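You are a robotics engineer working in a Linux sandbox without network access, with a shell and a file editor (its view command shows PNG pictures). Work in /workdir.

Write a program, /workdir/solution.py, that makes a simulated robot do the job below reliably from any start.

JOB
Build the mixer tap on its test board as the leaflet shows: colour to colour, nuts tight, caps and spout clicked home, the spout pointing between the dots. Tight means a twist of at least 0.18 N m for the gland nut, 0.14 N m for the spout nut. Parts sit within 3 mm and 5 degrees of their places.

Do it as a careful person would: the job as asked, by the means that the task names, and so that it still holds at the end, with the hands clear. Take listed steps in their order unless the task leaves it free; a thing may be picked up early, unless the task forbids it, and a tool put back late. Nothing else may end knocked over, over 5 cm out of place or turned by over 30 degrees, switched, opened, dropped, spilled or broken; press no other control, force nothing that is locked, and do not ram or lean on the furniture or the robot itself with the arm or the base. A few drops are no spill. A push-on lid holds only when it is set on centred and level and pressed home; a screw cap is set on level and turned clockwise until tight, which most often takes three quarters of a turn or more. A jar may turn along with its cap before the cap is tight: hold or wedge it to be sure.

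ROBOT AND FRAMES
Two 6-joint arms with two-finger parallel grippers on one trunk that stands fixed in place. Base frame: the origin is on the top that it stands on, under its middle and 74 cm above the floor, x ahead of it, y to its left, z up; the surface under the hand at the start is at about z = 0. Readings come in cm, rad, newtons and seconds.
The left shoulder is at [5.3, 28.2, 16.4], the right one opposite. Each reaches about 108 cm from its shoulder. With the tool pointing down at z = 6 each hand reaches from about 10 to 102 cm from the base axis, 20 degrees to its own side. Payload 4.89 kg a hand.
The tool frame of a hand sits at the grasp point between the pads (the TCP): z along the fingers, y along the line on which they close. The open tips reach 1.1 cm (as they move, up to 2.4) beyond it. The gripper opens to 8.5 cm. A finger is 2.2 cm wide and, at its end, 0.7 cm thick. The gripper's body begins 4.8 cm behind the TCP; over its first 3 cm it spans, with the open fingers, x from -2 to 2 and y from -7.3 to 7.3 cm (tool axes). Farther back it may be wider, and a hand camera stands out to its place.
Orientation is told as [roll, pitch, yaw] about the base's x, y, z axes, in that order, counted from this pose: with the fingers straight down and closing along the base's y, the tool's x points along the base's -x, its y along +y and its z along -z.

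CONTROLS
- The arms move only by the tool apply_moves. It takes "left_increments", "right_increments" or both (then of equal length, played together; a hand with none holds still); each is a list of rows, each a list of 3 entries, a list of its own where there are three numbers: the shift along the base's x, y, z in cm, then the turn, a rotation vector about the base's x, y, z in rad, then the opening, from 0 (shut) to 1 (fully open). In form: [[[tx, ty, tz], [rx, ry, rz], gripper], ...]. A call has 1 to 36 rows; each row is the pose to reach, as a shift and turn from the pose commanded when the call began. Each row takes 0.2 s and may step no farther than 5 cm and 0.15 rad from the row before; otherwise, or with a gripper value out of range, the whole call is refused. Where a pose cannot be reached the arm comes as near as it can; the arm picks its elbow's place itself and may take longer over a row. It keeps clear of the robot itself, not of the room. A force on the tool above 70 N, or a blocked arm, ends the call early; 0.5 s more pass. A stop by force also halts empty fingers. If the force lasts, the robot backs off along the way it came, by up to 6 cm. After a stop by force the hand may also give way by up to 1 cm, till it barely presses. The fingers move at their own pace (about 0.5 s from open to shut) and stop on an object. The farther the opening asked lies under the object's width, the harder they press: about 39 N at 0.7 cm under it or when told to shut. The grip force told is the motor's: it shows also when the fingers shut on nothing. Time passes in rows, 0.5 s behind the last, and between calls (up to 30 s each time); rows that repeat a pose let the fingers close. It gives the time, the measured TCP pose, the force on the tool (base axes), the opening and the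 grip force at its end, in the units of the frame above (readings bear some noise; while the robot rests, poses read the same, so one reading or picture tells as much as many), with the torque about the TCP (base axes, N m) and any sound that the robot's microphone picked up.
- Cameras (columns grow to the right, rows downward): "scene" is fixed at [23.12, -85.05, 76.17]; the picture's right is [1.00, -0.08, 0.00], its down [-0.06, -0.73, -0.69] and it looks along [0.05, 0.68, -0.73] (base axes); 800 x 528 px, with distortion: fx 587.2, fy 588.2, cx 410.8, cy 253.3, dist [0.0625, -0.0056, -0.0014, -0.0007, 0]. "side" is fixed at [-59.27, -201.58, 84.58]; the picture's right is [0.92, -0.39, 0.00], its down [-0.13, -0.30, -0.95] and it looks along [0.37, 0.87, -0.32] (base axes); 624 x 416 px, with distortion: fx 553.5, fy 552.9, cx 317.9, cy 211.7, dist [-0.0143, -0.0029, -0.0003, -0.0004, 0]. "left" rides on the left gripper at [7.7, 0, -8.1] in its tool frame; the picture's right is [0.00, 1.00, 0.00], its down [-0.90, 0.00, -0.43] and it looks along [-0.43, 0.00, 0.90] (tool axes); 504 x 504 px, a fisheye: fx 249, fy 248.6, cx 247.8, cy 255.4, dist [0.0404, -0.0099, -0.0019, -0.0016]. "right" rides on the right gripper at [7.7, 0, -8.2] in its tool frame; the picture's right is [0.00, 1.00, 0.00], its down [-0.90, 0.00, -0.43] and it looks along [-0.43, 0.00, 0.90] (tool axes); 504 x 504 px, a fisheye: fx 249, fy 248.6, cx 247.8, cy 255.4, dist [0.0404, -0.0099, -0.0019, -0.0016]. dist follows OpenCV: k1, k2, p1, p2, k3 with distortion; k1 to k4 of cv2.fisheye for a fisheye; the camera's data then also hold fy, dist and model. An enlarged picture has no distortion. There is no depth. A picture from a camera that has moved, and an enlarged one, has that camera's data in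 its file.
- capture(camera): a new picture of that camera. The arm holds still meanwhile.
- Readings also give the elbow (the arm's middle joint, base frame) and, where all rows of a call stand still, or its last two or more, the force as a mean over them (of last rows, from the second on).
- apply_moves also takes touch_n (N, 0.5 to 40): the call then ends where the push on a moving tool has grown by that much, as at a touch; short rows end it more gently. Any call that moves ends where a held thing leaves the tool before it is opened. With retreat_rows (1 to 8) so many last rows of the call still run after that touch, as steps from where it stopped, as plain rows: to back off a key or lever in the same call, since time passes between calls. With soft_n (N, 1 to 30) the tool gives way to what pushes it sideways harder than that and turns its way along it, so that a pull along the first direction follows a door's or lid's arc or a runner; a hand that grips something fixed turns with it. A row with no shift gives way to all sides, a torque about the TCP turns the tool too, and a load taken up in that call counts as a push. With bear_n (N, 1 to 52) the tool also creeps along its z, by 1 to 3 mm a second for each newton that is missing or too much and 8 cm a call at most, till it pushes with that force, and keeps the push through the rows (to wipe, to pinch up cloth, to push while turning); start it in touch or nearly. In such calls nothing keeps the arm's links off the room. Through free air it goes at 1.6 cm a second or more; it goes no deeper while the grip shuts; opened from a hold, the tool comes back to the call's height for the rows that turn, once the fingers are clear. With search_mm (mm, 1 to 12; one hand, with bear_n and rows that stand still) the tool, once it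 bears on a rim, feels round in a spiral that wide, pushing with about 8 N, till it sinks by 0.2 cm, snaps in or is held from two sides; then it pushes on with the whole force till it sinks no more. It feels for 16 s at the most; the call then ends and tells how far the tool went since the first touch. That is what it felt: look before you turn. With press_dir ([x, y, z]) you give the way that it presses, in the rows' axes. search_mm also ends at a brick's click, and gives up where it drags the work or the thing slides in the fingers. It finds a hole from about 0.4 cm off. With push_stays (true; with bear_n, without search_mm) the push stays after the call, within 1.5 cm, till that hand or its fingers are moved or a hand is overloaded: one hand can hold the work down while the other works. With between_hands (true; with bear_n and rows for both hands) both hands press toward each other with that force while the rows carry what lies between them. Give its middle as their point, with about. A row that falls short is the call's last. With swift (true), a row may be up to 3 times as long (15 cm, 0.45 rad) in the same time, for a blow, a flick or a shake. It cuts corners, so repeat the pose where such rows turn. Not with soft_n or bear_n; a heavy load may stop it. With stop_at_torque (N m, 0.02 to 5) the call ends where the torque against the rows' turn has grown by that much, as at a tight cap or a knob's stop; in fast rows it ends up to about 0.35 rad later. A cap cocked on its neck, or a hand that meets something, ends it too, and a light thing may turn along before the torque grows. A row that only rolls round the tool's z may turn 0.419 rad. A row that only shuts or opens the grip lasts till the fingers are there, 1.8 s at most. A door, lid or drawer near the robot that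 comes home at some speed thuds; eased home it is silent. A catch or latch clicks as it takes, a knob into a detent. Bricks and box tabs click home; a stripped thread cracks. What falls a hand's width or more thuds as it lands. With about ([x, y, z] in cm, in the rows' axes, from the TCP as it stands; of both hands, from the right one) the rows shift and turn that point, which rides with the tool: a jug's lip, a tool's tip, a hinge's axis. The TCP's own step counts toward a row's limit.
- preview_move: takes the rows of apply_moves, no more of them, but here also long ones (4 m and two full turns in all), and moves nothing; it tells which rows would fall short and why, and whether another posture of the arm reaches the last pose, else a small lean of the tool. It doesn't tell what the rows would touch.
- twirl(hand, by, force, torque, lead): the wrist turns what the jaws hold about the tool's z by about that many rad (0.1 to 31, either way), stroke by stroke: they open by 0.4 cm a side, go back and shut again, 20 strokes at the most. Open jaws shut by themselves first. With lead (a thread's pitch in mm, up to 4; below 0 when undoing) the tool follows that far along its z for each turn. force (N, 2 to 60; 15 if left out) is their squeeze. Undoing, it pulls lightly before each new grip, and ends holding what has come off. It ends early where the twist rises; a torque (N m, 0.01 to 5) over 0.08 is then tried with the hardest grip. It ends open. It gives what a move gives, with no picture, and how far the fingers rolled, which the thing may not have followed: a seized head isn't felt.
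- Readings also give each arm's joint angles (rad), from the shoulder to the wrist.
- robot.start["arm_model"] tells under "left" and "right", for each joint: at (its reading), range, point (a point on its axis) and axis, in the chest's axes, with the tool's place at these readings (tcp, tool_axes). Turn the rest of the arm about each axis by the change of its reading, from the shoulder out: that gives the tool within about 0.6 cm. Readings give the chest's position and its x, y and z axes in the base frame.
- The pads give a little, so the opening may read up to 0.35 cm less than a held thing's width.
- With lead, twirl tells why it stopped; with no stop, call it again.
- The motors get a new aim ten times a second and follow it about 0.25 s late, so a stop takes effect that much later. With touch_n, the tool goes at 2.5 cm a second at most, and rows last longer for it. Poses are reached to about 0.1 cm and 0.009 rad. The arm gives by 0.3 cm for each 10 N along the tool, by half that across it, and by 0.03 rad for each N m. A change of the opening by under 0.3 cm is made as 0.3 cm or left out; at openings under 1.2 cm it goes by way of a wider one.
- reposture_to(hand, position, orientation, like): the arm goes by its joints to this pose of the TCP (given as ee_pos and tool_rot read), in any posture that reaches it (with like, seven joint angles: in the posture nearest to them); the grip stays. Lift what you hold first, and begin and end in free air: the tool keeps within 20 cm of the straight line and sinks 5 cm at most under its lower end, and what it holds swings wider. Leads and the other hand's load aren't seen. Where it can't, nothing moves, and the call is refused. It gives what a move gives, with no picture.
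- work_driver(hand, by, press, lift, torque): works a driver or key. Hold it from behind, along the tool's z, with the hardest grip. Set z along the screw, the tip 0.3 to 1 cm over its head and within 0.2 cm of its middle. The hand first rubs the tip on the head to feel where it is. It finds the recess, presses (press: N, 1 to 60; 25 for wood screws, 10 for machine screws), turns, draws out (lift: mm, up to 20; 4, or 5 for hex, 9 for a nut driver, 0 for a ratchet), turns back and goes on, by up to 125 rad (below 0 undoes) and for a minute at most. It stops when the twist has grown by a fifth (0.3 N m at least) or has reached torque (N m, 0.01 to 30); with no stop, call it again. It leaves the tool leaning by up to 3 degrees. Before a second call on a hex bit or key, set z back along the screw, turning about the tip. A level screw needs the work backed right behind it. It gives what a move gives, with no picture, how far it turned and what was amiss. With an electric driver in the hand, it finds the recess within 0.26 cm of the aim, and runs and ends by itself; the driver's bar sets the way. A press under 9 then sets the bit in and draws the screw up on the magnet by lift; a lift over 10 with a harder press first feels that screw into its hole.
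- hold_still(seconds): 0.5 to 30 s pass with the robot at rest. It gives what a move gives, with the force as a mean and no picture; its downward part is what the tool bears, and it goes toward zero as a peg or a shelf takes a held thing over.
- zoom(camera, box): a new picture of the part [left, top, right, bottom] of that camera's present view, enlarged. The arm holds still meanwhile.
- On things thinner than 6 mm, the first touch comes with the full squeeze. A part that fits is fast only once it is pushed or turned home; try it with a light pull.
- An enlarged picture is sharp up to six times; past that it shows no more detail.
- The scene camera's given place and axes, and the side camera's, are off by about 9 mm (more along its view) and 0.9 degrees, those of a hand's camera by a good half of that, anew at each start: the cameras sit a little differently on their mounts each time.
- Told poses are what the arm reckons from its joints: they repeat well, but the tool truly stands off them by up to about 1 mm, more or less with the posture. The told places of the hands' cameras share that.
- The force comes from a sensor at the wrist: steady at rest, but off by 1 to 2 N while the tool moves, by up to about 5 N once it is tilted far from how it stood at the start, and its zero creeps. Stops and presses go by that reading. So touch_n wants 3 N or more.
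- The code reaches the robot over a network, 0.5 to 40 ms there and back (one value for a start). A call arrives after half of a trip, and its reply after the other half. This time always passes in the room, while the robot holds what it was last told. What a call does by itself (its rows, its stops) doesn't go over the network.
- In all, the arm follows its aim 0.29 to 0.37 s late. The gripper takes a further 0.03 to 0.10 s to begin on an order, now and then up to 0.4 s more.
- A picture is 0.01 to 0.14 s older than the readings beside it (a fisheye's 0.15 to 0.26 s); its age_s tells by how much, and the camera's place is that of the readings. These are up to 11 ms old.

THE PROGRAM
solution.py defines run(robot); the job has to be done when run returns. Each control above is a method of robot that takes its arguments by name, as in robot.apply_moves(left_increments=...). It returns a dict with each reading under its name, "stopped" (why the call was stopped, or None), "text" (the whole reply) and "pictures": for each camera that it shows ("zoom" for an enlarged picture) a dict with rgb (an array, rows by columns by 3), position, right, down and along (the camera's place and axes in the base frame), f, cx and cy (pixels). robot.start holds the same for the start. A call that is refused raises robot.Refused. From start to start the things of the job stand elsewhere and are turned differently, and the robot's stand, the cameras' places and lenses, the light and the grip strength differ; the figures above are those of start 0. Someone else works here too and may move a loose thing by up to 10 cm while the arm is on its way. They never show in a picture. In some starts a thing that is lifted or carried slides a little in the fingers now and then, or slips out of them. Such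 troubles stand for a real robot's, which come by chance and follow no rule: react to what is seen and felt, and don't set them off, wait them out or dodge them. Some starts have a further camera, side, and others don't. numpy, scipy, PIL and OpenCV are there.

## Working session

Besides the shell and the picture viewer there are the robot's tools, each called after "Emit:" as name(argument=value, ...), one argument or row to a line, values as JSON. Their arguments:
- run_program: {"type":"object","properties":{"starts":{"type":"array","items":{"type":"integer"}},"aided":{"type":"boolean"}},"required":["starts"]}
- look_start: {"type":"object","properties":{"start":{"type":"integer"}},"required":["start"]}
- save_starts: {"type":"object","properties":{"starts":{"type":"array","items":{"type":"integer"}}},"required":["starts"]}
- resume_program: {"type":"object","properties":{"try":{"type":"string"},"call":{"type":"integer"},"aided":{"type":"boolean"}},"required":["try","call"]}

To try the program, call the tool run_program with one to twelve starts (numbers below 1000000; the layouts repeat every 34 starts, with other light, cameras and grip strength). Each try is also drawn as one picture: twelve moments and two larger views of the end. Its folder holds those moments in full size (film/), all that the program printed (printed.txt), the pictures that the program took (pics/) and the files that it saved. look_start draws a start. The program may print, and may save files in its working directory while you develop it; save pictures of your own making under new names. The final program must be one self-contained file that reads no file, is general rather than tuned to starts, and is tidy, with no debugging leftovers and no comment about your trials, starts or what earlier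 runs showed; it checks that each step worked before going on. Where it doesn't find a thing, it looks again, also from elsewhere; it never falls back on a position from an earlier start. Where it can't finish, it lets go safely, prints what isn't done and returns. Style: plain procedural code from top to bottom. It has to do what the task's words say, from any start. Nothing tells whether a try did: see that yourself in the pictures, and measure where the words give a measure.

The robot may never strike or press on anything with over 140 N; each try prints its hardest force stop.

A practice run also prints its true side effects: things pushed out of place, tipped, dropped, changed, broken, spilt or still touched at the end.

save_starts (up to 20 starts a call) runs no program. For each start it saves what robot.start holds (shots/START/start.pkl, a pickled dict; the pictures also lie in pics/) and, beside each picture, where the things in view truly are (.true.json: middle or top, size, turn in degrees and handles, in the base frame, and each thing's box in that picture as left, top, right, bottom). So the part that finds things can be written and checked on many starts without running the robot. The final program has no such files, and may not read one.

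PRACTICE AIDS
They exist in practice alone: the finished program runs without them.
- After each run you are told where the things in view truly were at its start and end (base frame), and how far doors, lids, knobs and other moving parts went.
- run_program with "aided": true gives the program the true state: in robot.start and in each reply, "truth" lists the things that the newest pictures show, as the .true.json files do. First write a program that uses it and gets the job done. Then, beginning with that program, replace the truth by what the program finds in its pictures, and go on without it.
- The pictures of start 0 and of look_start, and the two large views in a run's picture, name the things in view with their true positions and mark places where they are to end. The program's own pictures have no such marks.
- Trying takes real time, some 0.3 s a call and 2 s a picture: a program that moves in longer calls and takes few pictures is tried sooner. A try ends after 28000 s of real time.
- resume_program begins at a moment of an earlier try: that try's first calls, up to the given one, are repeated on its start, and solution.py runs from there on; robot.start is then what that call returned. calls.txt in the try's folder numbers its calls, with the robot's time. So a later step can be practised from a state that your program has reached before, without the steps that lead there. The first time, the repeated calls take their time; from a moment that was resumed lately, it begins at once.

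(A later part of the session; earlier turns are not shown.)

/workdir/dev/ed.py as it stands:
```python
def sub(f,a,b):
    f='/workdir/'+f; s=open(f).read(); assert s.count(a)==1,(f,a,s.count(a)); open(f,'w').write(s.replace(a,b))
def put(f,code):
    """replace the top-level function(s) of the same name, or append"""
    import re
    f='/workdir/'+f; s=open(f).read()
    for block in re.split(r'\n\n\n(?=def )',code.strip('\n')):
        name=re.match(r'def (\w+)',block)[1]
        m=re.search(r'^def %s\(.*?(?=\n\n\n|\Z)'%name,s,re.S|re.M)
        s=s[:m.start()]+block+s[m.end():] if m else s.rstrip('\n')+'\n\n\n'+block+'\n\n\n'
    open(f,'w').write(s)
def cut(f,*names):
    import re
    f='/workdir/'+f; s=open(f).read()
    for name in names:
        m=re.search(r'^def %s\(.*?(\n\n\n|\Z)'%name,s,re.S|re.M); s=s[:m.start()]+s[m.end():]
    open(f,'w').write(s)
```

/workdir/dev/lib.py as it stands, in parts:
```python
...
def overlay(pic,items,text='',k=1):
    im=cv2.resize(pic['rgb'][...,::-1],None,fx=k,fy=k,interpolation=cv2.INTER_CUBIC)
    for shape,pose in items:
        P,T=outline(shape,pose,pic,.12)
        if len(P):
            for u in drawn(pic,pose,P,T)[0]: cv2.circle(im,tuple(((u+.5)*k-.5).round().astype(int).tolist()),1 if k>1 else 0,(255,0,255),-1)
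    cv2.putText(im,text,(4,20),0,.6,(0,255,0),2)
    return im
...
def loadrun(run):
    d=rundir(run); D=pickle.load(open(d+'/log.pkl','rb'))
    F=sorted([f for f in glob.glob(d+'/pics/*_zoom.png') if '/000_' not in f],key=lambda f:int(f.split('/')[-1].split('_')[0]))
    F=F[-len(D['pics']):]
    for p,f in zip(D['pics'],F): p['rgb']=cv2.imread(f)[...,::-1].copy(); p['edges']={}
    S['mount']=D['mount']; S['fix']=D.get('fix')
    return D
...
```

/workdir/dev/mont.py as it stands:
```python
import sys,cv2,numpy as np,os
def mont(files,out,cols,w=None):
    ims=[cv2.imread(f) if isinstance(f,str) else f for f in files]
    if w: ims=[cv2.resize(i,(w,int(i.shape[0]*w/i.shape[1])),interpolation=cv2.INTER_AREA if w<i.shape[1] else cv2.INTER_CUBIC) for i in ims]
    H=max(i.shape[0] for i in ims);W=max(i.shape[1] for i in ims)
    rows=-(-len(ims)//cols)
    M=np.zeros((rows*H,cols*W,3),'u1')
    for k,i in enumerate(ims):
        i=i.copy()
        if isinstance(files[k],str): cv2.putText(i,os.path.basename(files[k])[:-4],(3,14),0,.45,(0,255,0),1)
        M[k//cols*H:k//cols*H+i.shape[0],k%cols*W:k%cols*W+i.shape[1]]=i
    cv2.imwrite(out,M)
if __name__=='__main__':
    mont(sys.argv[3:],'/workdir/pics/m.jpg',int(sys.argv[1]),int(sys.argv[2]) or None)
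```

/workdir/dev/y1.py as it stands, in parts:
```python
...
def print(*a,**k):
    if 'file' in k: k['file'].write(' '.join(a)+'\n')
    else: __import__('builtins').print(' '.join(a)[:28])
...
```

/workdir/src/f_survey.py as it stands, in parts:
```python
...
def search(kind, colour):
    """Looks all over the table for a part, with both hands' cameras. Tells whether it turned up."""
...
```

View /workdir/pics/m.jpg

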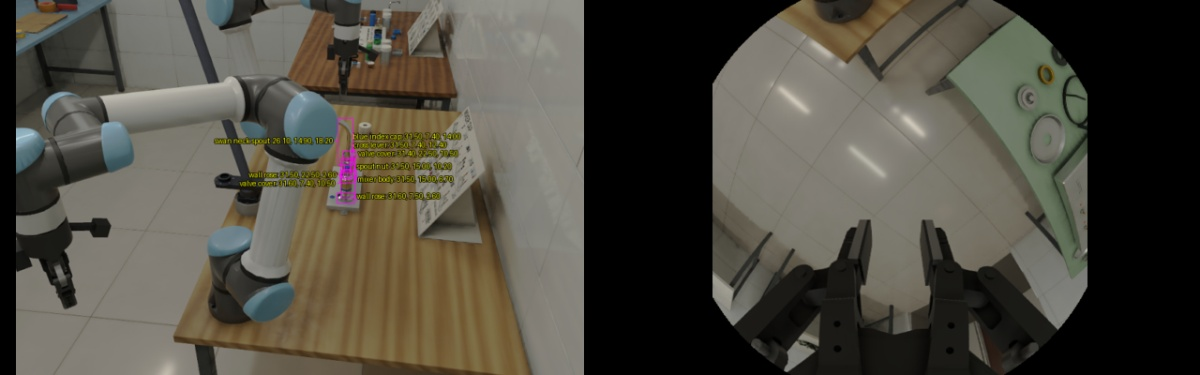

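Emit:
run_program(
  starts=[0,1,2,4,5,6,7,8,9,10,11,12],
)

```text
start 0: the program ran to its end; ended at 427 s after 247 calls; force stops 0; side effects: none; picture: runs/041_start0/film.png
truly, at the start (base frame, cm): mixer body middle [12.0, 17.5, 3.1], turned -33.0 degrees; wall rose middle [17.7, -0.1, 0.8], turned -94.0 degrees; union seal middle [14.7, -34.5, 0.4], turned 27.0 degrees; red cartridge middle [36.6, -35.4, 3.5], turned -131.0 degrees; valve cover middle [53.6, 35.4, 1.0], turned 21.0 degrees; cross lever middle [44.2, -16.9, 0.9], turned -37.0 degrees; wall rose middle [19.1, -14.7, 0.8], turned -113.0 degrees; union seal middle [27.1, -19.0, 0.4], turned 171.0 degrees; blue cartridge middle [20.5, -36.6, 3.5], turned 2.0 degrees; valve cover middle [49.2, 7.5, 1.0], turned -40.0 degrees; cross lever middle [49.6, -30.8, 0.9], turned 83.0 degrees; spout bush middle [40.4, -0.1, 1.6], turned -106.0 degrees; spout ring middle [37.0, -51.5, 0.4], turned 130.0 degrees; gland nut middle [34.9, 14.5, 0.7], turned -84.0 degrees; red index cap middle [47.6, 26.2, 0.6], turned 12.0 degrees; gland nut middle [39.6, 32.3, 0.7], turned 68.0 degrees
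truly, at the end (base frame, cm): mixer body middle [12.0, 17.5, 3.1], turned -33.0 degrees; wall rose middle [31.5, -7.5, 2.6], turned -106.0 degrees; red cartridge middle [36.6, -35.4, 3.5], turned -131.0 degrees; valve cover middle [53.6, 35.4, 1.0], turned 21.0 degrees; cross lever middle [44.2, -16.9, 0.9], turned -37.0 degrees; wall rose middle [31.5, 7.5, 2.6], turned -83.0 degrees; union seal middle [31.5, 7.6, 5.4], turned -160.0 degrees; blue cartridge middle [20.5, -36.6, 3.5], turned 2.0 degrees; valve cover middle [49.2, 7.5, 1.0], turned -40.0 degrees; cross lever middle [49.6, -30.8, 0.9], turned 83.0 degrees; spout bush middle [40.4, -0.1, 1.6], turned -106.0 degrees; spout ring middle [37.0, -51.5, 0.4], turned 130.0 degrees; gland nut middle [34.9, 14.5, 0.7], turned -84.0 degrees; red index cap middle [47.6, 26.2, 0.6], turned 12.0 degrees; gland nut middle [39.6, 32.3, 0.7], turned 68.0 degrees; blue index cap middle [31.0, 25.2, 0.6], turned -90.0 degrees
Not fitted: union seal, mixe

start 1: the program ran to its end; ended at 1391 s after 727 calls; force stops 0; side effects: none; picture: runs/041_start1/film.png
truly, at the start (base frame, cm): mixer body middle [21.2, 56.5, 3.1], turned -21.0 degrees; wall rose middle [37.9, -13.1, 0.8], turned 4.0 degrees; union seal middle [43.7, -3.3, 0.4], turned 26.0 degrees; red cartridge middle [17.8, 7.4, 3.5], turned 107.0 degrees; valve cover middle [38.6, 74.9, 1.0], turned 125.0 degrees; cross lever middle [29.7, -17.0, 0.9], turned 118.0 degrees; wall rose middle [7.7, 13.9, 0.8], turned 124.0 degrees; union seal middle [51.2, -15.0, 0.4], turned -129.0 degrees; blue cartridge middle [17.2, 13.8, 3.5], turned 90.0 degrees; valve cover middle [44.3, 56.6, 1.0], turned -59.0 degrees; cross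 lever middle [41.6, 13.7, 0.9], turned -11.0 degrees; spout bush middle [32.0, -2.2, 1.6], turned -58.0 degrees; spout ring middle [5.5, -16.5, 0.4], turned 167.0 degrees; gland nut middle [17.3, 35.8, 0.7], turned -96.0 degrees; red index cap middle [37.6, 47.6, 0.6], turned -37.0 degrees; gland nut middle [28.7, 44.5, 0.7], turned -105.0 degrees
truly, at the end (base frame, cm): mixer body middle [26.4, 20.0, 6.7], turned -90.0 degrees; wall rose middle [26.5, 27.5, 2.6], turned 49.0 degrees; union seal middle [26.5, 27.5, 5.4], turned 52.0 degrees; red cartridge middle [26.5, 27.5, 10.5], turned 148.0 degrees; valve cover middle [38.6, 74.9, 1.0], turned 125.0 degrees; cross lever middle [29.7, -17.0, 0.9], turned 118.0 degrees; wall rose middle [26.5, 12.5, 2.6], turned 109.0 degrees; union seal middle [26.5, 12.5, 5.4], turned -82.0 degrees; blue cartridge middle [26.5, 12.5, 10.5], turned 105.0 degrees; valve cover middle [44.3, 56.6, 1.0], turned -59.0 degrees; cross lever middle [41.6, 13.7, 0.9], turned -11.0 degrees; spout bush middle [26.5, 20.1, 9.0], turned -28.0 degrees; spout ring middle [5.6, -16.0, 0.4], turned 157.0 degrees; gland nut middle [26.5, 12.5, 9.9], turned 59.0 degrees; red index cap middle [37.6, 47.6, 0.6], turned -37.0 degrees; gland nut middle [26.4, 27.5, 9.9], turned -157.0 degrees
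Not fitted: spout ring, spou

start 2: the program ran to its end; ended at 1735 s after 930 calls; force stops 0; side effects: none; picture: runs/041_start2/film.png
truly, at the start (base frame, cm): mixer body middle [16.3, 6.8, 3.1], turned -89.0 degrees; wall rose middle [45.3, -28.6, 0.8], turned -85.0 degrees; union seal middle [35.4, -14.8, 0.4], turned 106.0 degrees; red cartridge middle [18.4, -38.3, 3.5], turned 32.0 degrees; valve cover middle [49.6, 26.9, 1.0], turned -67.0 degrees; cross lever middle [40.3, -9.1, 0.9], turned -9.0 degrees; wall rose middle [5.6, -22.7, 0.8], turned -131.0 degrees; union seal middle [20.4, -47.1, 0.4], turned -148.0 degrees; blue cartridge middle [38.8, 11.7, 3.5], turned 171.0 degrees; valve cover middle [31.7, 54.0, 1.0], turned 160.0 degrees; cross lever middle [20.9, -18.8, 0.9], turned 65.0 degrees; spout bush middle [38.6, -32.1, 1.6], turned -75.0 degrees; spout ring middle [30.4, -29.6, 0.4], turned -158.0 degrees; gland nut middle [25.9, 18.4, 0.7], turned -76.0 degrees; red index cap middle [28.8, 30.5, 0.6], turned -116.0 degrees; gland nut middle [18.4, 24.1, 0.7], turned -96.0 degrees
truly, at the end (base frame, cm): mixer body middle [26.5, 0.0, 6.7], turned -90.0 degrees; wall rose middle [26.5, 7.5, 2.6], turned -24.0 degrees; union seal middle [26.5, 7.5, 5.4], turned 123.0 degrees; red cartridge middle [26.5, 7.5, 10.5], turned 92.0 degrees; valve cover middle [26.6, 7.6, 10.5], turned -113.0 degrees; cross lever middle [39.8, -13.1, 1.1], turned -24.0 degrees; wall rose middle [26.5, -7.5, 2.6], turned -101.0 degrees; union seal middle [26.5, -7.5, 5.4], turned -72.0 degrees; blue cartridge middle [26.5, -7.5, 10.5], turned 140.0 degrees; valve cover middle [26.4, -7.5, 10.5], turned 49.0 degrees;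 cross lever middle [26.6, 7.5, 12.4], turned 90.0 degrees; spout bush middle [26.5, 0.0, 9.0], turned -58.0 degrees; spout ring middle [26.5, 0.0, 10.2], turned -139.0 degrees; gland nut middle [26.5, 7.5, 9.9], turned -82.0 degrees; red index cap middle [28.8, 30.5, 0.6], turned -116.0 degrees; gland nut middle [26.4, -7.5, 9.9], turned -140.0 degrees
Not fitted: cross lever, ind

start 4: the program ran to its end; ended at 1274 s after 714 calls; force stops 0; side effects: none; picture: runs/041_start4/film.png
truly, at the start (base frame, cm): mixer body middle [17.5, 27.5, 3.1], turned 55.0 degrees; wall rose middle [12.2, 2.7, 0.8], turned -2.0 degrees; union seal middle [33.0, -22.2, 0.4], turned 82.0 degrees; red cartridge middle [24.1, 10.6, 3.5], turned 176.0 degrees; valve cover middle [33.9, 51.4, 1.0], turned 169.0 degrees; cross lever middle [40.3, 12.2, 0.9], turned -91.0 degrees; wall rose middle [43.4, -10.0, 0.8], turned 155.0 degrees; union seal middle [33.1, -14.2, 0.4], turned 4.0 degrees; blue cartridge middle [38.3, -17.9, 3.5], turned 104.0 degrees; valve cover middle [61.1, 36.4, 1.0], turned 100.0 degrees; cross lever middle [20.8, -10.0, 0.9], turned -43.0 degrees; spout bush middle [58.7, -23.2, 1.6], turned 145.0 degrees; spout ring middle [17.2, -32.0, 0.4], turned 154.0 degrees; gland nut middle [43.9, 27.0, 0.7], turned -55.0 degrees; red index cap middle [36.1, 44.2, 0.6], turned -60.0 degrees; gland nut middle [34.0, 37.7, 0.7], turned -120.0 degrees
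truly, at the end (base frame, cm): mixer body middle [31.5, 15.0, 6.7], turned -90.0 degrees; wall rose middle [31.5, 7.5, 2.6], turned -126.0 degrees; union seal middle [31.5, 22.6, 5.4], turned 131.0 degrees; red cartridge middle [31.4, 22.4, 10.5], turned 177.0 degrees; valve cover middle [33.9, 51.4, 1.0], turned 169.0 degrees; cross lever middle [40.3, 12.2, 0.9], turned -91.0 degrees; wall rose middle [31.5, 22.5, 2.6], turned -174.0 degrees; union seal middle [31.5, 7.6, 5.4], turned 37.0 degrees; blue cartridge middle [31.6, 7.5, 10.5], turned 135.0 degrees; valve cover middle [61.1, 36.4, 1.0], turned 100.0 degrees; cross lever middle [20.8, -10.0, 0.9], turned -43.0 degrees; spout bush middle [47.8, -14.7, 1.2], turned 139.0 degrees; spout ring middle [17.2, -32.0, 0.4], turned 154.0 degrees; gland nut middle [31.4, 22.5, 9.9], turned -65.0 degrees; red index cap middle [36.1, 44.2, 0.6], turned -60.0 degrees; gland nut middle [31.5, 7.5, 9.9], turned -144.0 degrees
Not fitted: spout bush, spou

start 5: the program ran to its end; ended at 2091 s after 1155 calls; force stops 0; side effects: none; picture: runs/041_start5/film.png
truly, at the start (base frame, cm): mixer body middle [19.8, 27.7, 3.1], turned 14.0 degrees; wall rose middle [43.3, -22.1, 0.8], turned -35.0 degrees; union seal middle [51.9, -22.2, 0.4], turned 34.0 degrees; red cartridge middle [12.2, 2.1, 3.5], turned 152.0 degrees; valve cover middle [49.4, 30.5, 1.0], turned 138.0 degrees; cross lever middle [14.8, -9.1, 0.9], turned 117.0 degrees; wall rose middle [56.9, -39.4, 0.8], turned 0.0 degrees; union seal middle [18.8, -18.6, 0.4], turned 89.0 degrees; blue cartridge middle [35.2, -31.4, 3.5], turned 136.0 degrees; valve cover middle [39.7, 1.7, 1.0], turned 70.0 degrees; cross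 lever middle [42.2, -13.1, 0.9], turned 175.0 degrees; spout bush middle [39.2, -44.7, 1.6], turned 88.0 degrees; spout ring middle [22.9, -33.6, 0.4], turned -47.0 degrees; gland nut middle [27.8, 18.3, 0.7], turned -92.0 degrees; red index cap middle [44.3, 19.9, 0.6], turned -74.0 degrees; gland nut middle [41.0, 30.2, 0.7], turned -44.0 degrees
truly, at the end (base frame, cm): mixer body middle [31.5, -0.1, 6.7], turned -90.0 degrees; wall rose middle [31.5, -7.5, 2.6], turned -5.0 degrees; union seal middle [31.5, 7.5, 5.4], turned 80.0 degrees; valve cover middle [31.6, 7.4, 10.5], turned 108.0 degrees; cross lever middle [31.6, -7.6, 12.4], turned 90.0 degrees; wall rose middle [31.5, 7.5, 2.6], turned 60.0 degrees; union seal middle [31.6, -7.5, 5.4], turned 116.0 degrees; blue cartridge middle [31.6, -7.6, 10.5], turned -179.0 degrees; valve cover middle [31.5, -7.6, 10.5], turned -139.0 degrees; cross lever middle [31.6, 7.4, 12.4], turned 90.0 degrees; spout bush middle [31.6, 0.0, 9.0], turned 163.0 degrees; spout ring middle [31.6, -0.1, 10.2], turned -23.0 degrees; gland nut middle [31.5, 7.4, 9.9], turned -100.0 degrees; red index cap middle [31.6, 7.4, 14.1], turned -104.0 degrees; gland nut middle [31.5, -7.6, 9.9], turned -71.0 degrees; blue index cap middle [31.6, -7.6, 14.0], turned 75.0 degrees
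The tap is built.

start 6: the program ran to its end; ended at 1377 s after 661 calls; force stops 0; side effects: none; picture: runs/041_start6/film.png
truly, at the start (base frame, cm): mixer body middle [20.9, 26.6, 3.1], turned 70.0 degrees; wall rose middle [36.3, -21.6, 0.8], turned -161.0 degrees; union seal middle [45.8, -29.2, 0.4], turned 38.0 degrees; red cartridge middle [34.9, -38.4, 3.5], turned 156.0 degrees; valve cover middle [33.2, 47.6, 1.0], turned 160.0 degrees; cross lever middle [5.1, -20.7, 0.9], turned 101.0 degrees; wall rose middle [24.2, -23.5, 0.8], turned -129.0 degrees; union seal middle [44.1, -10.2, 0.4], turned -35.0 degrees; blue cartridge middle [22.2, -33.9, 3.5], turned -75.0 degrees; valve cover middle [38.9, 5.7, 1.0], turned -77.0 degrees; cross lever middle [46.7, -20.3, 0.9], turned -106.0 degrees; spout bush middle [23.7, -4.5, 1.6], turned 1.0 degrees; spout ring middle [32.3, -32.5, 0.4], turned 23.0 degrees; gland nut middle [38.1, 27.0, 0.7], turned -118.0 degrees; red index cap middle [46.9, 36.5, 0.6], turned 136.0 degrees; gland nut middle [31.4, 38.4, 0.7], turned -121.0 degrees
truly, at the end (base frame, cm): mixer body middle [31.5, 10.0, 6.7], turned -91.0 degrees; wall rose middle [31.5, 17.5, 2.6], turned -116.0 degrees; union seal middle [31.5, 17.6, 5.4], turned 99.0 degrees; red cartridge middle [31.6, 17.6, 10.5], turned -130.0 degrees; valve cover middle [33.2, 47.6, 1.0], turned 160.0 degrees; cross lever middle [5.1, -20.7, 0.9], turned 101.0 degrees; wall rose middle [31.5, 2.5, 2.6], turned -99.0 degrees; union seal middle [31.5, 2.6, 5.4], turned -5.0 degrees; blue cartridge middle [31.4, 2.5, 10.5], turned -88.0 degrees; valve cover middle [38.9, 5.7, 1.0], turned -77.0 degrees; cross lever middle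 [46.7, -20.3, 0.9], turned -106.0 degrees; spout bush middle [31.5, 10.1, 9.0], turned 0.0 degrees; spout ring middle [31.5, 10.1, 10.2], turned 63.0 degrees; gland nut middle [31.4, 2.5, 9.9], turned -98.0 degrees; red index cap middle [46.9, 36.5, 0.6], turned 136.0 degrees; gland nut middle [31.6, 17.5, 9.9], turned -151.0 degrees
Not fitted: spout nut, valve

start 7: the program ran to its end; ended at 764 s after 449 calls; force stops 0; side effects: none; picture: runs/041_start7/film.png
truly, at the start (base frame, cm): mixer body middle [52.5, 26.2, 3.1], turned -172.0 degrees; wall rose middle [20.4, -46.9, 0.8], turned 148.0 degrees; union seal middle [26.9, -26.9, 0.4], turned -70.0 degrees; red cartridge middle [44.9, -20.1, 3.5], turned 179.0 degrees; valve cover middle [23.2, 19.0, 1.0], turned 153.0 degrees; cross lever middle [37.6, 7.1, 0.9], turned -52.0 degrees; wall rose middle [54.1, -33.6, 0.8], turned 74.0 degrees; union seal middle [45.5, -26.9, 0.4], turned -43.0 degrees; blue cartridge middle [33.3, -25.5, 3.5], turned -1.0 degrees; valve cover middle [51.2, 47.2, 1.0], turned -94.0 degrees; cross lever middle [7.6, -20.7, 0.9], turned 42.0 degrees; spout bush middle [35.8, -56.7, 1.6], turned -110.0 degrees; spout ring middle [38.3, -21.9, 0.4], turned -176.0 degrees; gland nut middle [38.1, 16.8, 0.7], turned 100.0 degrees; red index cap middle [33.8, 24.0, 0.6], turned -126.0 degrees; gland nut middle [30.7, 14.5, 0.7], turned -74.0 degrees
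truly, at the end (base frame, cm): mixer body middle [52.5, 26.2, 3.1], turned -172.0 degrees; wall rose middle [31.5, -12.5, 2.6], turned -168.0 degrees; union seal middle [37.4, -23.2, 1.0], turned -107.0 degrees; red cartridge middle [44.9, -20.1, 3.5], turned 179.0 degrees; valve cover middle [23.2, 19.0, 1.0], turned 153.0 degrees; cross lever middle [37.6, 7.1, 0.9], turned -52.0 degrees; wall rose middle [31.5, 2.5, 2.6], turned 134.0 degrees; union seal middle [31.5, 2.5, 5.4], turned -27.0 degrees; blue cartridge middle [33.3, -25.5, 3.5], turned -1.0 degrees; valve cover middle [51.2, 47.2, 1.0], turned -94.0 degrees; cross lever middle [7.6, -20.7, 0.9], turned 42.0 degrees; spout bush middle [35.8, -56.7, 1.6], turned -110.0 degrees; spout ring middle [38.4, -21.8, 0.4], turned -175.0 degrees; gland nut middle [38.1, 16.8, 0.7], turned 100.0 degrees; red index cap middle [33.8, 24.0, 0.6], turned -126.0 degrees; gland nut middle [30.7, 14.5, 0.7], turned -74.0 degrees
Not fitted: union seal, mixe

start 8: the program ran to its end; ended at 1915 s after 983 calls; force stops 0; side effects: none; picture: runs/041_start8/film.png
truly, at the start (base frame, cm): mixer body middle [20.6, 22.5, 3.1], turned 123.0 degrees; wall rose middle [22.4, -11.8, 0.8], turned -53.0 degrees; union seal middle [28.2, -25.5, 0.4], turned -21.0 degrees; red cartridge middle [40.9, -33.5, 3.5], turned -11.0 degrees; valve cover middle [14.3, -0.9, 1.0], turned 127.0 degrees; cross lever middle [30.8, -53.7, 0.9], turned -107.0 degrees; wall rose middle [17.9, -34.1, 0.8], turned 134.0 degrees; union seal middle [45.3, -25.3, 0.4], turned 110.0 degrees; blue cartridge middle [37.7, -13.4, 3.5], turned -48.0 degrees; valve cover middle [48.7, 27.5, 1.0], turned 125.0 degrees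; cross lever middle [29.3, -43.8, 0.9], turned 86.0 degrees; spout bush middle [13.8, -25.9, 1.6], turned -112.0 degrees; spout ring middle [51.4, -19.1, 0.4], turned 137.0 degrees; gland nut middle [39.5, 8.1, 0.7], turned -85.0 degrees; red index cap middle [48.3, 10.7, 0.6], turned 51.0 degrees; gland nut middle [37.2, 26.0, 0.7], turned -81.0 degrees
truly, at the end (base frame, cm): mixer body middle [31.5, -5.0, 6.7], turned -89.0 degrees; wall rose middle [31.5, 2.6, 2.6], turned -23.0 degrees; union seal middle [31.6, 2.5, 5.4], turned -4.0 degrees; red cartridge middle [31.4, 2.5, 10.5], turned 4.0 degrees; valve cover middle [31.6, -12.5, 10.5], turned -144.0 degrees; cross lever middle [31.6, -12.4, 12.4], turned 90.0 degrees; wall rose middle [31.6, -12.5, 2.6], turned 179.0 degrees; union seal middle [31.6, -12.5, 5.4], turned 110.0 degrees; blue cartridge middle [31.6, -12.5, 10.5], turned -47.0 degrees; valve cover middle [31.4, 2.6, 10.5], turned 80.0 degrees; cross lever middle [31.4, 2.5, 12.4], turned 90.0 degrees; spout bush middle [31.5, -5.0, 9.0], turned -97.0 degrees; spout ring middle [31.5, -5.0, 10.2], turned 141.0 degrees; gland nut middle [31.6, -12.5, 9.9], turned -143.0 degrees; red index cap middle [31.4, 2.5, 14.0], turned 51.0 degrees; gland nut middle [31.4, 2.5, 9.9], turned -138.0 degrees
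The tap is built.

start 9: the program ran to its end; ended at 2102 s after 1114 calls; force stops 0; side effects: none; picture: runs/041_start9/film.png
truly, at the start (base frame, cm): mixer body middle [16.6, 18.8, 3.1], turned 96.0 degrees; wall rose middle [10.9, -57.8, 0.8], turned 19.0 degrees; union seal middle [20.2, -22.0, 0.4], turned -135.0 degrees; red cartridge middle [33.7, -35.5, 3.5], turned -129.0 degrees; valve cover middle [29.6, 35.5, 1.0], turned -145.0 degrees; cross lever middle [40.1, -18.8, 0.9], turned -45.0 degrees; wall rose middle [37.5, -49.5, 0.8], turned -156.0 degrees; union seal middle [24.2, -31.5, 0.4], turned 136.0 degrees; blue cartridge middle [46.4, -37.2, 3.5], turned -113.0 degrees; valve cover middle [17.0, -9.5, 1.0], turned 28.0 degrees; cross lever middle [40.5, -35.9, 0.9], turned -119.0 degrees; spout bush middle [20.7, -26.6, 1.6], turned 103.0 degrees; spout ring middle [28.1, -49.8, 0.4], turned -86.0 degrees; gland nut middle [29.7, 4.0, 0.7], turned -96.0 degrees; red index cap middle [31.7, 14.6, 0.6], turned -103.0 degrees; gland nut middle [37.9, 14.0, 0.7], turned 147.0 degrees
truly, at the end (base frame, cm): mixer body middle [31.5, -15.0, 6.7], turned -89.0 degrees; wall rose middle [31.5, -22.5, 2.6], turned 94.0 degrees; union seal middle [31.6, -22.5, 5.4], turned -165.0 degrees; red cartridge middle [31.5, -7.5, 10.5], turned -84.0 degrees; valve cover middle [31.6, -22.5, 10.5], turned 155.0 degrees; cross lever middle [31.6, -22.5, 12.4], turned -90.0 degrees; wall rose middle [31.5, -7.5, 2.6], turned -81.0 degrees; union seal middle [31.5, -7.5, 5.4], turned 166.0 degrees; blue cartridge middle [31.6, -22.5, 10.5], turned -82.0 degrees; valve cover middle [31.4, -7.5, 10.5], turned 14.0 degrees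; cross lever middle [31.5, -7.5, 12.4], turned -90.0 degrees; spout bush middle [31.5, -15.0, 9.0], turned 100.0 degrees; spout ring middle [31.5, -15.0, 10.2], turned 68.0 degrees; gland nut middle [31.4, -7.5, 9.9], turned -121.0 degrees; red index cap middle [31.5, -7.5, 14.0], turned -118.0 degrees; gland nut middle [31.6, -22.5, 9.9], turned 105.0 degrees
The tap is built.

start 10: the program ran to its end; ended at 1349 s after 730 calls; force stops 0; side effects: none; picture: runs/041_start10/film.png
truly, at the start (base frame, cm): mixer body middle [8.8, 22.3, 3.1], turned -93.0 degrees; wall rose middle [10.2, 6.6, 0.8], turned -30.0 degrees; union seal middle [31.5, -18.8, 0.4], turned -32.0 degrees; red cartridge middle [36.8, -42.5, 3.5], turned 109.0 degrees; valve cover middle [19.9, 7.2, 1.0], turned -52.0 degrees; cross lever middle [13.5, -28.9, 0.9], turned 89.0 degrees; wall rose middle [43.4, -19.9, 0.8], turned -58.0 degrees; union seal middle [30.4, -27.1, 0.4], turned -32.0 degrees; blue cartridge middle [49.7, -33.4, 3.5], turned -131.0 degrees; valve cover middle [48.2, 31.1, 1.0], turned -42.0 degrees; cross lever middle [45.8, 3.6, 0.9], turned -139.0 degrees; spout bush middle [23.7, -2.4, 1.6], turned 79.0 degrees; spout ring middle [19.5, -9.5, 0.4], turned 108.0 degrees; gland nut middle [34.5, 25.3, 0.7], turned -80.0 degrees; red index cap middle [46.0, 21.8, 0.6], turned -82.0 degrees; gland nut middle [35.5, 35.3, 0.7], turned -85.0 degrees
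truly, at the end (base frame, cm): mixer body middle [31.5, 5.0, 6.7], turned -90.0 degrees; wall rose middle [31.5, -2.5, 2.6], turned 102.0 degrees; union seal middle [31.5, 12.5, 5.4], turned -7.0 degrees; red cartridge middle [31.5, 12.5, 10.5], turned -177.0 degrees; valve cover middle [19.9, 7.2, 1.0], turned -52.0 degrees; cross lever middle [13.5, -28.9, 0.9], turned 89.0 degrees; wall rose middle [31.5, 12.5, 2.6], turned -14.0 degrees; union seal middle [31.6, -2.5, 5.4], turned -18.0 degrees; blue cartridge middle [31.5, -2.6, 10.5], turned -86.0 degrees; valve cover middle [48.2, 31.1, 1.0], turned -42.0 degrees; cross lever middle [45.8, 3.6, 0.9], turned -139.0 degrees; spout bush middle [31.5, 5.0, 9.0], turned 121.0 degrees; spout ring middle [19.5, -9.5, 0.4], turned 100.0 degrees; gland nut middle [31.4, 12.5, 9.9], turned -91.0 degrees; red index cap middle [46.0, 21.8, 0.6], turned -82.0 degrees; gland nut middle [31.5, -2.5, 9.9], turned -112.0 degrees
Not fitted: spout ring, spou

start 11: the program ran to its end; ended at 1710 s after 886 calls; force stops 0; side effects: none; picture: runs/041_start11/film.png
truly, at the start (base frame, cm): mixer body middle [21.0, 42.2, 3.1], turned 117.0 degrees; wall rose middle [51.4, -2.0, 0.8], turned -85.0 degrees; union seal middle [29.1, -21.4, 0.4], turned 97.0 degrees; red cartridge middle [26.9, -40.8, 3.5], turned 30.0 degrees; valve cover middle [51.0, 26.0, 1.0], turned 60.0 degrees; cross lever middle [41.5, 0.7, 0.9], turned -79.0 degrees; wall rose middle [13.9, -24.7, 0.8], turned -140.0 degrees; union seal middle [34.4, -24.6, 0.4], turned 76.0 degrees; blue cartridge middle [40.2, -33.3, 3.5], turned -112.0 degrees; valve cover middle [47.5, 5.9, 1.0], turned -91.0 degrees; cross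 lever middle [39.1, -16.2, 0.9], turned 88.0 degrees; spout bush middle [50.7, -17.1, 1.6], turned -65.0 degrees; spout ring middle [45.5, -27.4, 0.4], turned 60.0 degrees; gland nut middle [40.1, 14.7, 0.7], turned -67.0 degrees; red index cap middle [37.7, 30.6, 0.6], turned -65.0 degrees; gland nut middle [23.2, 23.7, 0.7], turned -65.0 degrees
truly, at the end (base frame, cm): mixer body middle [31.5, 5.0, 6.7], turned -91.0 degrees; wall rose middle [31.6, 12.5, 2.6], turned -70.0 degrees; union seal middle [31.5, -2.6, 5.4], turned 112.0 degrees; red cartridge middle [31.6, 12.5, 10.5], turned 74.0 degrees; valve cover middle [31.6, 12.5, 10.5], turned 30.0 degrees; cross lever middle [31.6, 12.5, 12.4], turned -90.0 degrees; wall rose middle [31.5, -2.5, 2.6], turned -126.0 degrees; union seal middle [31.5, 12.5, 5.4], turned 108.0 degrees; blue cartridge middle [31.4, -2.4, 10.5], turned -98.0 degrees; valve cover middle [31.4, -2.5, 10.5], turned -121.0 degrees; cross lever middle [31.4, -2.5, 12.4], turned 90.0 degrees; spout bush middle [31.5, 5.0, 9.0], turned -64.0 degrees; spout ring middle [31.5, 5.0, 10.2], turned 71.0 degrees; gland nut middle [31.6, 12.5, 9.9], turned -79.0 degrees; red index cap middle [31.6, 12.5, 14.0], turned -95.0 degrees; gland nut middle [31.4, -2.5, 9.9], turned -108.0 degrees
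The tap is built.

start 12: the program ran to its end; ended at 1326 s after 695 calls; force stops 0; side effects: none; picture: runs/041_start12/film.png
truly, at the start (base frame, cm): mixer body middle [18.4, 25.7, 3.1], turned -87.0 degrees; wall rose middle [36.4, -16.0, 0.8], turned 9.0 degrees; union seal middle [28.8, -13.4, 0.4], turned 58.0 degrees; red cartridge middle [41.8, -23.6, 3.5], turned 69.0 degrees; valve cover middle [26.6, 53.4, 1.0], turned 55.0 degrees; cross lever middle [28.4, -5.4, 0.9], turned 151.0 degrees; wall rose middle [10.0, -24.6, 0.8], turned 177.0 degrees; union seal middle [45.0, -2.6, 0.4], turned 82.0 degrees; blue cartridge middle [24.6, -33.4, 3.5], turned 154.0 degrees; valve cover middle [39.4, 24.9, 1.0], turned -78.0 degrees; cross lever middle [48.0, 21.1, 0.9], turned 110.0 degrees; spout bush middle [46.6, -9.6, 1.6], turned 23.0 degrees; spout ring middle [16.0, 5.0, 0.4], turned -23.0 degrees; gland nut middle [29.1, 37.1, 0.7], turned -88.0 degrees; red index cap middle [43.3, 37.4, 0.6], turned -90.0 degrees; gland nut middle [37.1, 33.4, 0.7], turned -76.0 degrees
truly, at the end (base frame, cm): mixer body middle [31.4, 15.0, 6.7], turned -90.0 degrees; wall rose middle [31.5, 22.5, 2.6], turned 38.0 degrees; union seal middle [31.5, 22.5, 5.4], turned 102.0 degrees; red cartridge middle [31.4, 22.4, 10.5], turned 114.0 degrees; valve cover middle [26.6, 53.4, 1.0], turned 55.0 degrees; cross lever middle [28.4, -5.4, 0.9], turned 151.0 degrees; wall rose middle [31.5, 7.5, 2.6], turned -138.0 degrees; union seal middle [31.5, 7.4, 5.4], turned 81.0 degrees; blue cartridge middle [31.4, 7.6, 10.5], turned -176.0 degrees; valve cover middle [39.4, 24.9, 1.0], turned -78.0 degrees; cross lever middle [48.0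, 21.1, 0.9], turned 110.0 degrees; spout bush middle [31.5, 15.0, 9.0], turned 38.0 degrees; spout ring middle [16.1, 4.8, 0.4], turned -24.0 degrees; gland nut middle [31.4, 7.5, 9.9], turned -158.0 degrees; red index cap middle [43.3, 37.4, 0.6], turned -90.0 degrees; gland nut middle [31.4, 22.5, 9.9], turned -114.0 degrees
Not fitted: spout ring, spou
```

```bash
cd /workdir && cat > dev/tr.sh <<'E'
# tr.sh run : troubles
for d in $(ls -d /workdir/runs/$1_* | sort -V); do echo "== $(basename $d) $(grep CHECKP $d/log.txt | tail -1 | cut -d' ' -f4-)"; awk '/ STEP /{s=$4} /!!/{print "  s" s, $0}' $d/log.txt | grep -v 'fit_part False' | cut -c1-${2:-130} | head -${3:-6}; done
E
sh dev/tr.sh 041
```

```text
== 041_start0 3 t=392 real=550 cpu=69
  s0 [134 p56] !! pick False 0.04
  s3 [245 p78] !! FAILED union seal -1 None
== 041_start1 10 t=1126 real=1388 cpu=114
  s [111 p48] !! r apply [27.83 33.76 22.25] F [0.10 0.40 -0.20] g 3.99 {'right hand out of reach, approached as far as the arm ca
  s10 [604 p128] !! still_held False ([-1.19 1.41 2.75] d<-80.1 -5.4 28.2>)
  s10 [631 p133] !! pick False 0.00
  s10 [660 p138] !! pick False 0.00
  s10 [680 p143] !! pick False 0.00
  s10 [699 p148] !! pick False 0.00
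== 041_start2 15 t=1487 real=1864 cpu=131
  s11 [592 p134] !! pick False 0.07
  s14 [705 p160] !! l apply [40.24 -9.19 5.72] F [0.30 -0.60 0.30] g 1.08 {'stopped': 'the held thing left the tool'}
  s14 [708 p161] !! still_held False ([0.00 0.00 2.71] d<-0.0 0.0 0.0>)
  s15 [925 p271] !! search False
  s15 [925 p271] !! FAILED cross lever -1 None
== 041_start4 9 t=960 real=1177 cpu=91
  s2 [211 p71] !! r apply [32.97 -22.23 2.55] F [0.70 -0.10 -0.30] g 2.24 {'stopped': 'the held thing left the tool'}
  s9 [522 p122] !! r apply [50.91 -4.07 15.63] F [1.20 -0.70 0.10] g 1.32 {'stopped': 'the held thing left the tool', 'heard': 'th
  s9 [709 p225] !! search False
  s9 [709 p225] !! FAILED spout bush 0 None
== 041_start5 end t=2076 real=2876 cpu=158
  s2 [201 p71] !! r apply [18.86 -18.54 2.51] F [0.40 -1.30 0.50] g 2.28 {'stopped': 'the held thing left the tool'}
  s2 [206 p72] !! pick False 0.21
  s3 [264 p83] !! r apply [18.89 -18.56 2.52] F [-0.20 -0.50 0.10] g 2.24 {'stopped': 'the held thing left the tool'}
  s3 [267 p84] !! pick False 0.24
  s10 [592 p139] !! pick False 0.00
  s10 [616 p145] !! still_held False ([-1.19 1.41 2.75] d<25.3 -26.3 -11.8>)
== 041_start6 11 t=1233 real=1466 cpu=108
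  s3 [245 p78] !! r apply [44.09 -10.16 2.49] F [0.20 0.40 0.10] g 2.24 {'stopped': 'the held thing left the tool'}
  s10 [568 p129] !! pick False 0.00
  s10 [589 p134] !! pick False 0.00
  s11 [657 p148] !! seated False
  s11 [657 p148] !! FAILED spout nut 0 None
== 041_start7 3 t=491 real=624 cpu=67
  s2 [214 p73] !! still_held False ([0.00 0.00 2.52] d<0.0 0.0 0.0>)
  s3 [444 p182] !! search False
  s3 [444 p182] !! FAILED union seal -1 None
== 041_start8 end t=1897 real=2420 cpu=182
== 041_start9 end t=2089 real=2516 cpu=235
  s10 [562 p129] !! pick False 0.00
  s10 [583 p134] !! pick False 0.00
  s10 [611 p139] !! pick False 0.00
  s10 [658 p144] !! pick False 0.00
  s10 [718 p149] !! pick False 0.00
== 041_start10 10 t=1125 real=1375 cpu=99
  s1 [180 p65] !! l apply [10.10 7.18 5.08] F [0.90 0.80 -0.60] g 4.51 {'stopped': 'the held thing left the tool'}
  s1 [183 p66] !! still_held False ([0.05 -0.00 2.31] d<-78.9 1.7 -8.4>)
  s10 [611 p138] !! pick False 0.00
  s10 [630 p143] !! pick False 0.00
  s10 [657 p148] !! pick False 0.00
  s10 [678 p154] !! still_held False ([-1.19 1.41 2.75] d<-37.3 -23.5 16.9>)
== 041_start11 end t=1696 real=2166 cpu=141
== 041_start12 10 t=1112 real=1352 cpu=105
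  s10 [582 p129] !! pick False 0.00
  s10 [601 p134] !! pick False 0.00
  s10 [629 p139] !! pick False 0.00
  s10 [648 p144] !! pick False 0.00
  s10 [667 p149] !! pick False 0.00
  s10 [687 p154] !! pick False 0.00
```

```bash
cd /workdir/runs && p(){ echo "-- $1"; awk -F'[][ ]' -v a=$2 -v b=$3 '$2>=a && $2<=b' 041_start$1/log.txt | grep -v -e CHECKP -e measured_seat -e ' True$'| cut -c1-165; }; p 0 236 245; p 2 700 712; p 4 515 523; p 7 209 220; p 10 178 190; p 12 578 583; p 6 650 657; p 5 200 206
```

```text
-- 0
[237 p78] measure (([31.54 7.56 5.07] <30.0 0.0 0.0>) 0.71)
[237 p78] STEP 3 union seal -1 None
[245 p78] choose None
[245 p78] !! FAILED union seal -1 None
-- 2
[700 p159] measure (([40.28 -9.20 0.01] <-9.3 0.0 0.0>) 0.76)
[704 p160] hold_seen (([0.01 0.00 2.72] d<-0.0 1.3 -0.0>) 0.68) nominal ([0.00 0.00 2.71] d<-0.0 0.0 0.0>) g 2.08 38.10
[705 p160] !! l apply [40.24 -9.19 5.72] F [0.30 -0.60 0.30] g 1.08 {'stopped': 'the held thing left the tool'}
[705 p160] pick True 0.68
[708 p161] hold_seen (([-0.36 0.00 2.69] d<1.1 -1.1 -0.0>) 0.21) nominal ([0.00 0.00 2.71] d<-0.0 0.0 0.0>) g 1.08 0.10
[708 p161] !! still_held False ([0.00 0.00 2.71] d<-0.0 0.0 0.0>)
[710 p161] put_back None
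[710 p161] !! fit_part False
-- 4
[515 p121] measure (([58.69 -23.16 0.04] <0.0 0.0 0.0>) 0.61)
[519 p122] hold_seen (([0.06 0.00 4.26] d<11.3 0.7 0.1>) 0.65) nominal ([0.00 0.00 4.29] d<11.2 0.0 0.0>) g 2.31 41.20
[520 p122] pick True 0.65
[522 p122] !! r apply [50.91 -4.07 15.63] F [1.20 -0.70 0.10] g 1.32 {'stopped': 'the held thing left the tool', 'heard': 'thud'}
[522 p122]   no travel right ([31.49 14.96 15.59] d<56.4 0.0 0.0>)
-- 7
[210 p72] hold_seen (([0.02 0.00 2.48] d<0.0 0.3 0.0>) 0.40) nominal ([0.00 0.00 2.52] d<0.0 0.0 0.0>) g 2.22 1.20
[211 p72] pick True 0.40
[214 p73] hold_seen (([0.17 0.00 2.57] d<0.0 -2.4 -0.0>) 0.13) nominal ([0.00 0.00 2.52] d<0.0 0.0 0.0>) g 2.18 0.20
[214 p73] !! still_held False ([0.00 0.00 2.52] d<0.0 0.0 0.0>)
[219 p73] put_back None
[219 p73] !! fit_part False
-- 10
[179 p65] hold_seen (([-0.01 -0.00 2.27] d<-78.9 1.7 -8.4>) 0.70) nominal ([0.05 -0.00 2.31] d<-78.9 1.7 -8.4>) g 5.43 39.90
[180 p65] !! l apply [10.10 7.18 5.08] F [0.90 0.80 -0.60] g 4.51 {'stopped': 'the held thing left the tool'}
[180 p65] pick True 0.70
[183 p66] hold_seen (([-0.37 -0.00 2.25] d<-78.8 1.2 -6.0>) 0.09) nominal ([0.05 -0.00 2.31] d<-78.9 1.7 -8.4>) g 4.51 0.10
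[183 p66] !! still_held False ([0.05 -0.00 2.31] d<-78.9 1.7 -8.4>)
[185 p66] put_back None
[185 p66] !! fit_part False
[188 p67] added
-- 12
[580 p129] hold_seen (([-1.65 1.41 2.75] d<-59.6 -15.4 24.4>) 0.00) nominal ([-1.19 1.41 2.75] d<-59.6 -15.4 24.4>) g 0.32 36.10
[582 p129] !! pick False 0.00
-- 6
[651 p147]   l twirl [31.42 10.04 11.88] F [-0.50 0.80 -1.50] g 5.80 {'fingers rolled': 18.326, 'strokes': 7}
[652 p147]   l twirl [31.45 10.00 11.86] F [0.20 0.10 -1.70] g 5.84 {'stopped': 'tight', 'fingers rolled': 0.489, 'strokes': 2}
[657 p148]   no travel left ([32.99 14.24 14.28] d<23.3 0.0 -0.0>)
[657 p148] !! seated False
[657 p148] !! fit_part False
[657 p148] !! FAILED spout nut 0 None
-- 5
[201 p71] !! r apply [18.86 -18.54 2.51] F [0.40 -1.30 0.50] g 2.28 {'stopped': 'the held thing left the tool'}
[204 p72] hold_seen (([-0.01 -0.02 2.50] d<33.6 0.1 -0.1>) 0.21) nominal ([0.03 -0.02 2.51] d<33.6 0.2 -0.0>) g 2.20 0.90
[206 p72] !! pick False 0.21
```

```bash
cd /workdir/dev && cat > show.py <<'E'
# show.py cols width run: ids... run: ids...   (id, a-b, suffix r = raw)
from lib import *
ims=[]
for a in sys.argv[3:]:
    if a.endswith(':'): name=a[:-1]; D=loadrun(name.replace('/','_start')); continue
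    raw=a.endswith('r'); a=a.rstrip('r'); r=[int(x) for x in a.split('-')]
    for i in range(r[0],min(r[-1]+1,len(D['pics']))):
        p=D['pics'][i]; f=p['fits'][-1:]
        ims.append(overlay(p,[] if raw else [x[:2] for x in f],f"{name} p{i} [{p['call']}] {p['tag']} "+(f'{f[0][2]:.2f}' if f else '')))
mont(ims,'/workdir/pics/m.jpg',int(sys.argv[1]),int(sys.argv[2]))
E
python - <<'E'
from ed import *
sub('dev/lib.py',"""    for p,f in zip(D['pics'],F): p['rgb']=cv2.imread(f)[...,::-1].copy(); p['edges']={}
""","""    class Lazy(dict):
        def __missing__(s,k):
            if k!='rgb': raise KeyError(k)
            s[k]=cv2.imread(s['file'])[...,::-1].copy(); return s[k]
    D['pics']=[Lazy(p,file=f,edges={}) for p,f in zip(D['pics'],F)]
""")
E
python show.py 4 320 041/2: 162r 041/4: 123r 124r 041/10: 67r 041/12: 129 041/5: 72 145 041/7: 74r
```

```text
(no output)
```

View /workdir/pics/m.jpg

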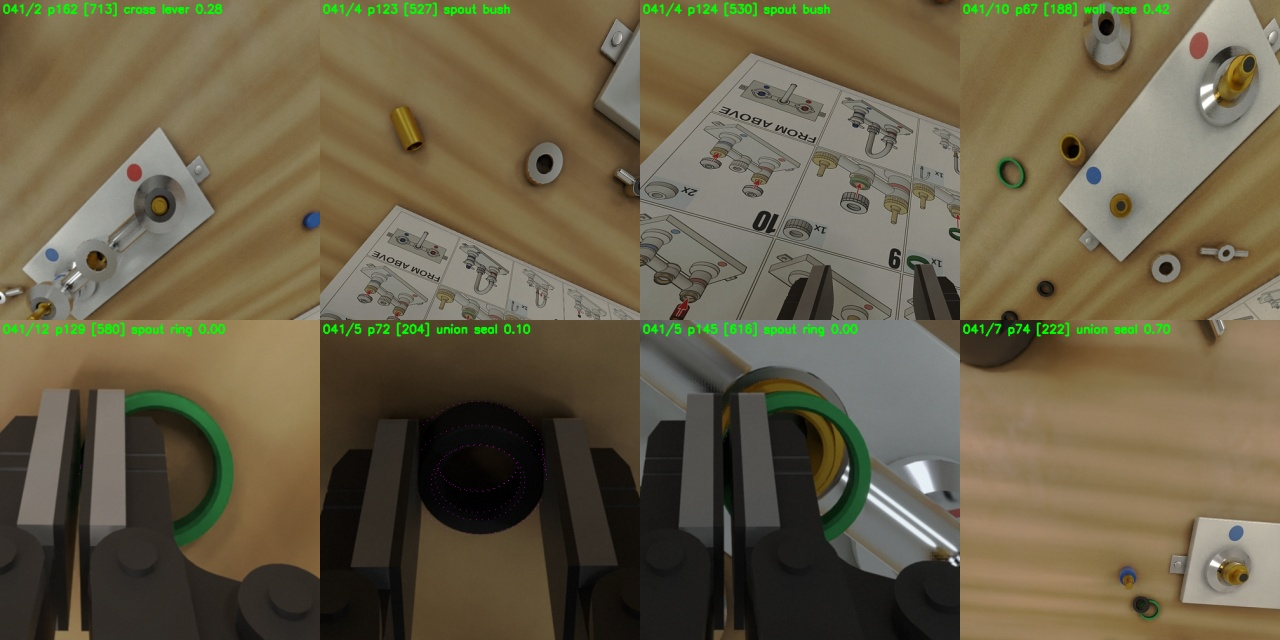

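```bash
cd /workdir && cat > dev/slides.py <<'E'
import re,glob,sys,numpy as np
for d in sorted(glob.glob(f'/workdir/runs/{sys.argv[1]}_*')):
    out=[];prev=None;n=0
    for l in open(d+'/log.txt'):
        if ' STEP ' in l: st=l.split()[3]
        if ' choose ' in l: prev=None
        m=re.search(r'hold_seen \(\(\[(.*?)\] d?<(.*?)>\) (\S+)\)',l)
        if m:
            v=np.array((m[1]+' '+m[2]+' '+m[3]).split(),float)
            if prev is not None and min(v[6],prev[6])>.25:
                e=v-prev; n+=1
                if abs(.81*e[0]+.58*e[2])>.09 or np.hypot(e[4],e[5])>2: out.append(f's{st}:x{e[0]:.2f},z{e[2]:.2f},r{np.hypot(e[4],e[5]):.0f}')
            prev=v
    print(d.split('start')[-1],n,*out)
E
python dev/slides.py 041; grep -h 'hold_seen' runs/041_start5/log.txt | head -4 | cut -c1-140; grep -h 'out of reach' runs/041*/log.txt | cut -c1-330 | head -3
```

```text
0 3
1 10 s1:x-0.09,z0.17,r4 s4:x0.39,z0.14,r0
10 10 s5:x0.06,z0.23,r1 s9:x-0.05,z0.30,r0
11 19 s18:x-0.13,z0.00,r1
12 10
2 15 s2:x-0.10,z0.37,r0 s4:x0.20,z0.07,r2 s9:x0.08,z0.19,r0 s10:x-0.02,z0.11,r4
4 9 s6:x-0.03,z-0.12,r1
5 20 s9:x0.05,z0.10,r0 s18:x-0.28,z0.01,r1
6 12 s4:x0.06,z0.08,r1 s6:x-0.18,z0.88,r1 s10:x0.12,z0.25,r1
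7 3
8 19 s5:x0.02,z0.13,r1 s10:x-0.04,z0.46,r2 s15:x0.13,z-0.02,r0
9 19 s1:x-0.04,z0.13,r3 s4:x0.15,z0.13,r1 s14:x-0.04,z0.23,r0 s18:x-0.33,z0.00,r1
[142 p58] hold_seen (([-0.00 0.00 2.08] d<-11.3 -0.1 0.0>) 0.79) nominal ([0.00 0.00 2.15] d<-11.3 0.0 0.0>) g 5.48 38.80
[147 p59] hold_seen (([0.05 0.00 2.11] d<-11.3 0.1 -0.0>) 0.66) nominal ([0.00 0.00 2.15] d<-11.3 0.0 0.0>) g 5.48 38.20
[172 p65] hold_seen (([0.03 0.00 2.11] d<11.3 -0.0 -0.0>) 0.75) nominal ([0.00 0.00 2.15] d<11.2 0.0 0.0>) g 5.44 39.00
[176 p66] hold_seen (([0.03 0.00 2.17] d<11.3 0.2 0.0>) 0.63) nominal ([0.00 0.00 2.15] d<11.2 0.0 0.0>) g 5.44 38.30
[111 p48] !! r apply [27.83 33.76 22.25] F [0.10 0.40 -0.20] g 3.99 {'right hand out of reach, approached as far as the arm can': 'row 4 (row 4: the arm would meet the other arm; short by 2.4 cm and 0.0 rad)'}
```

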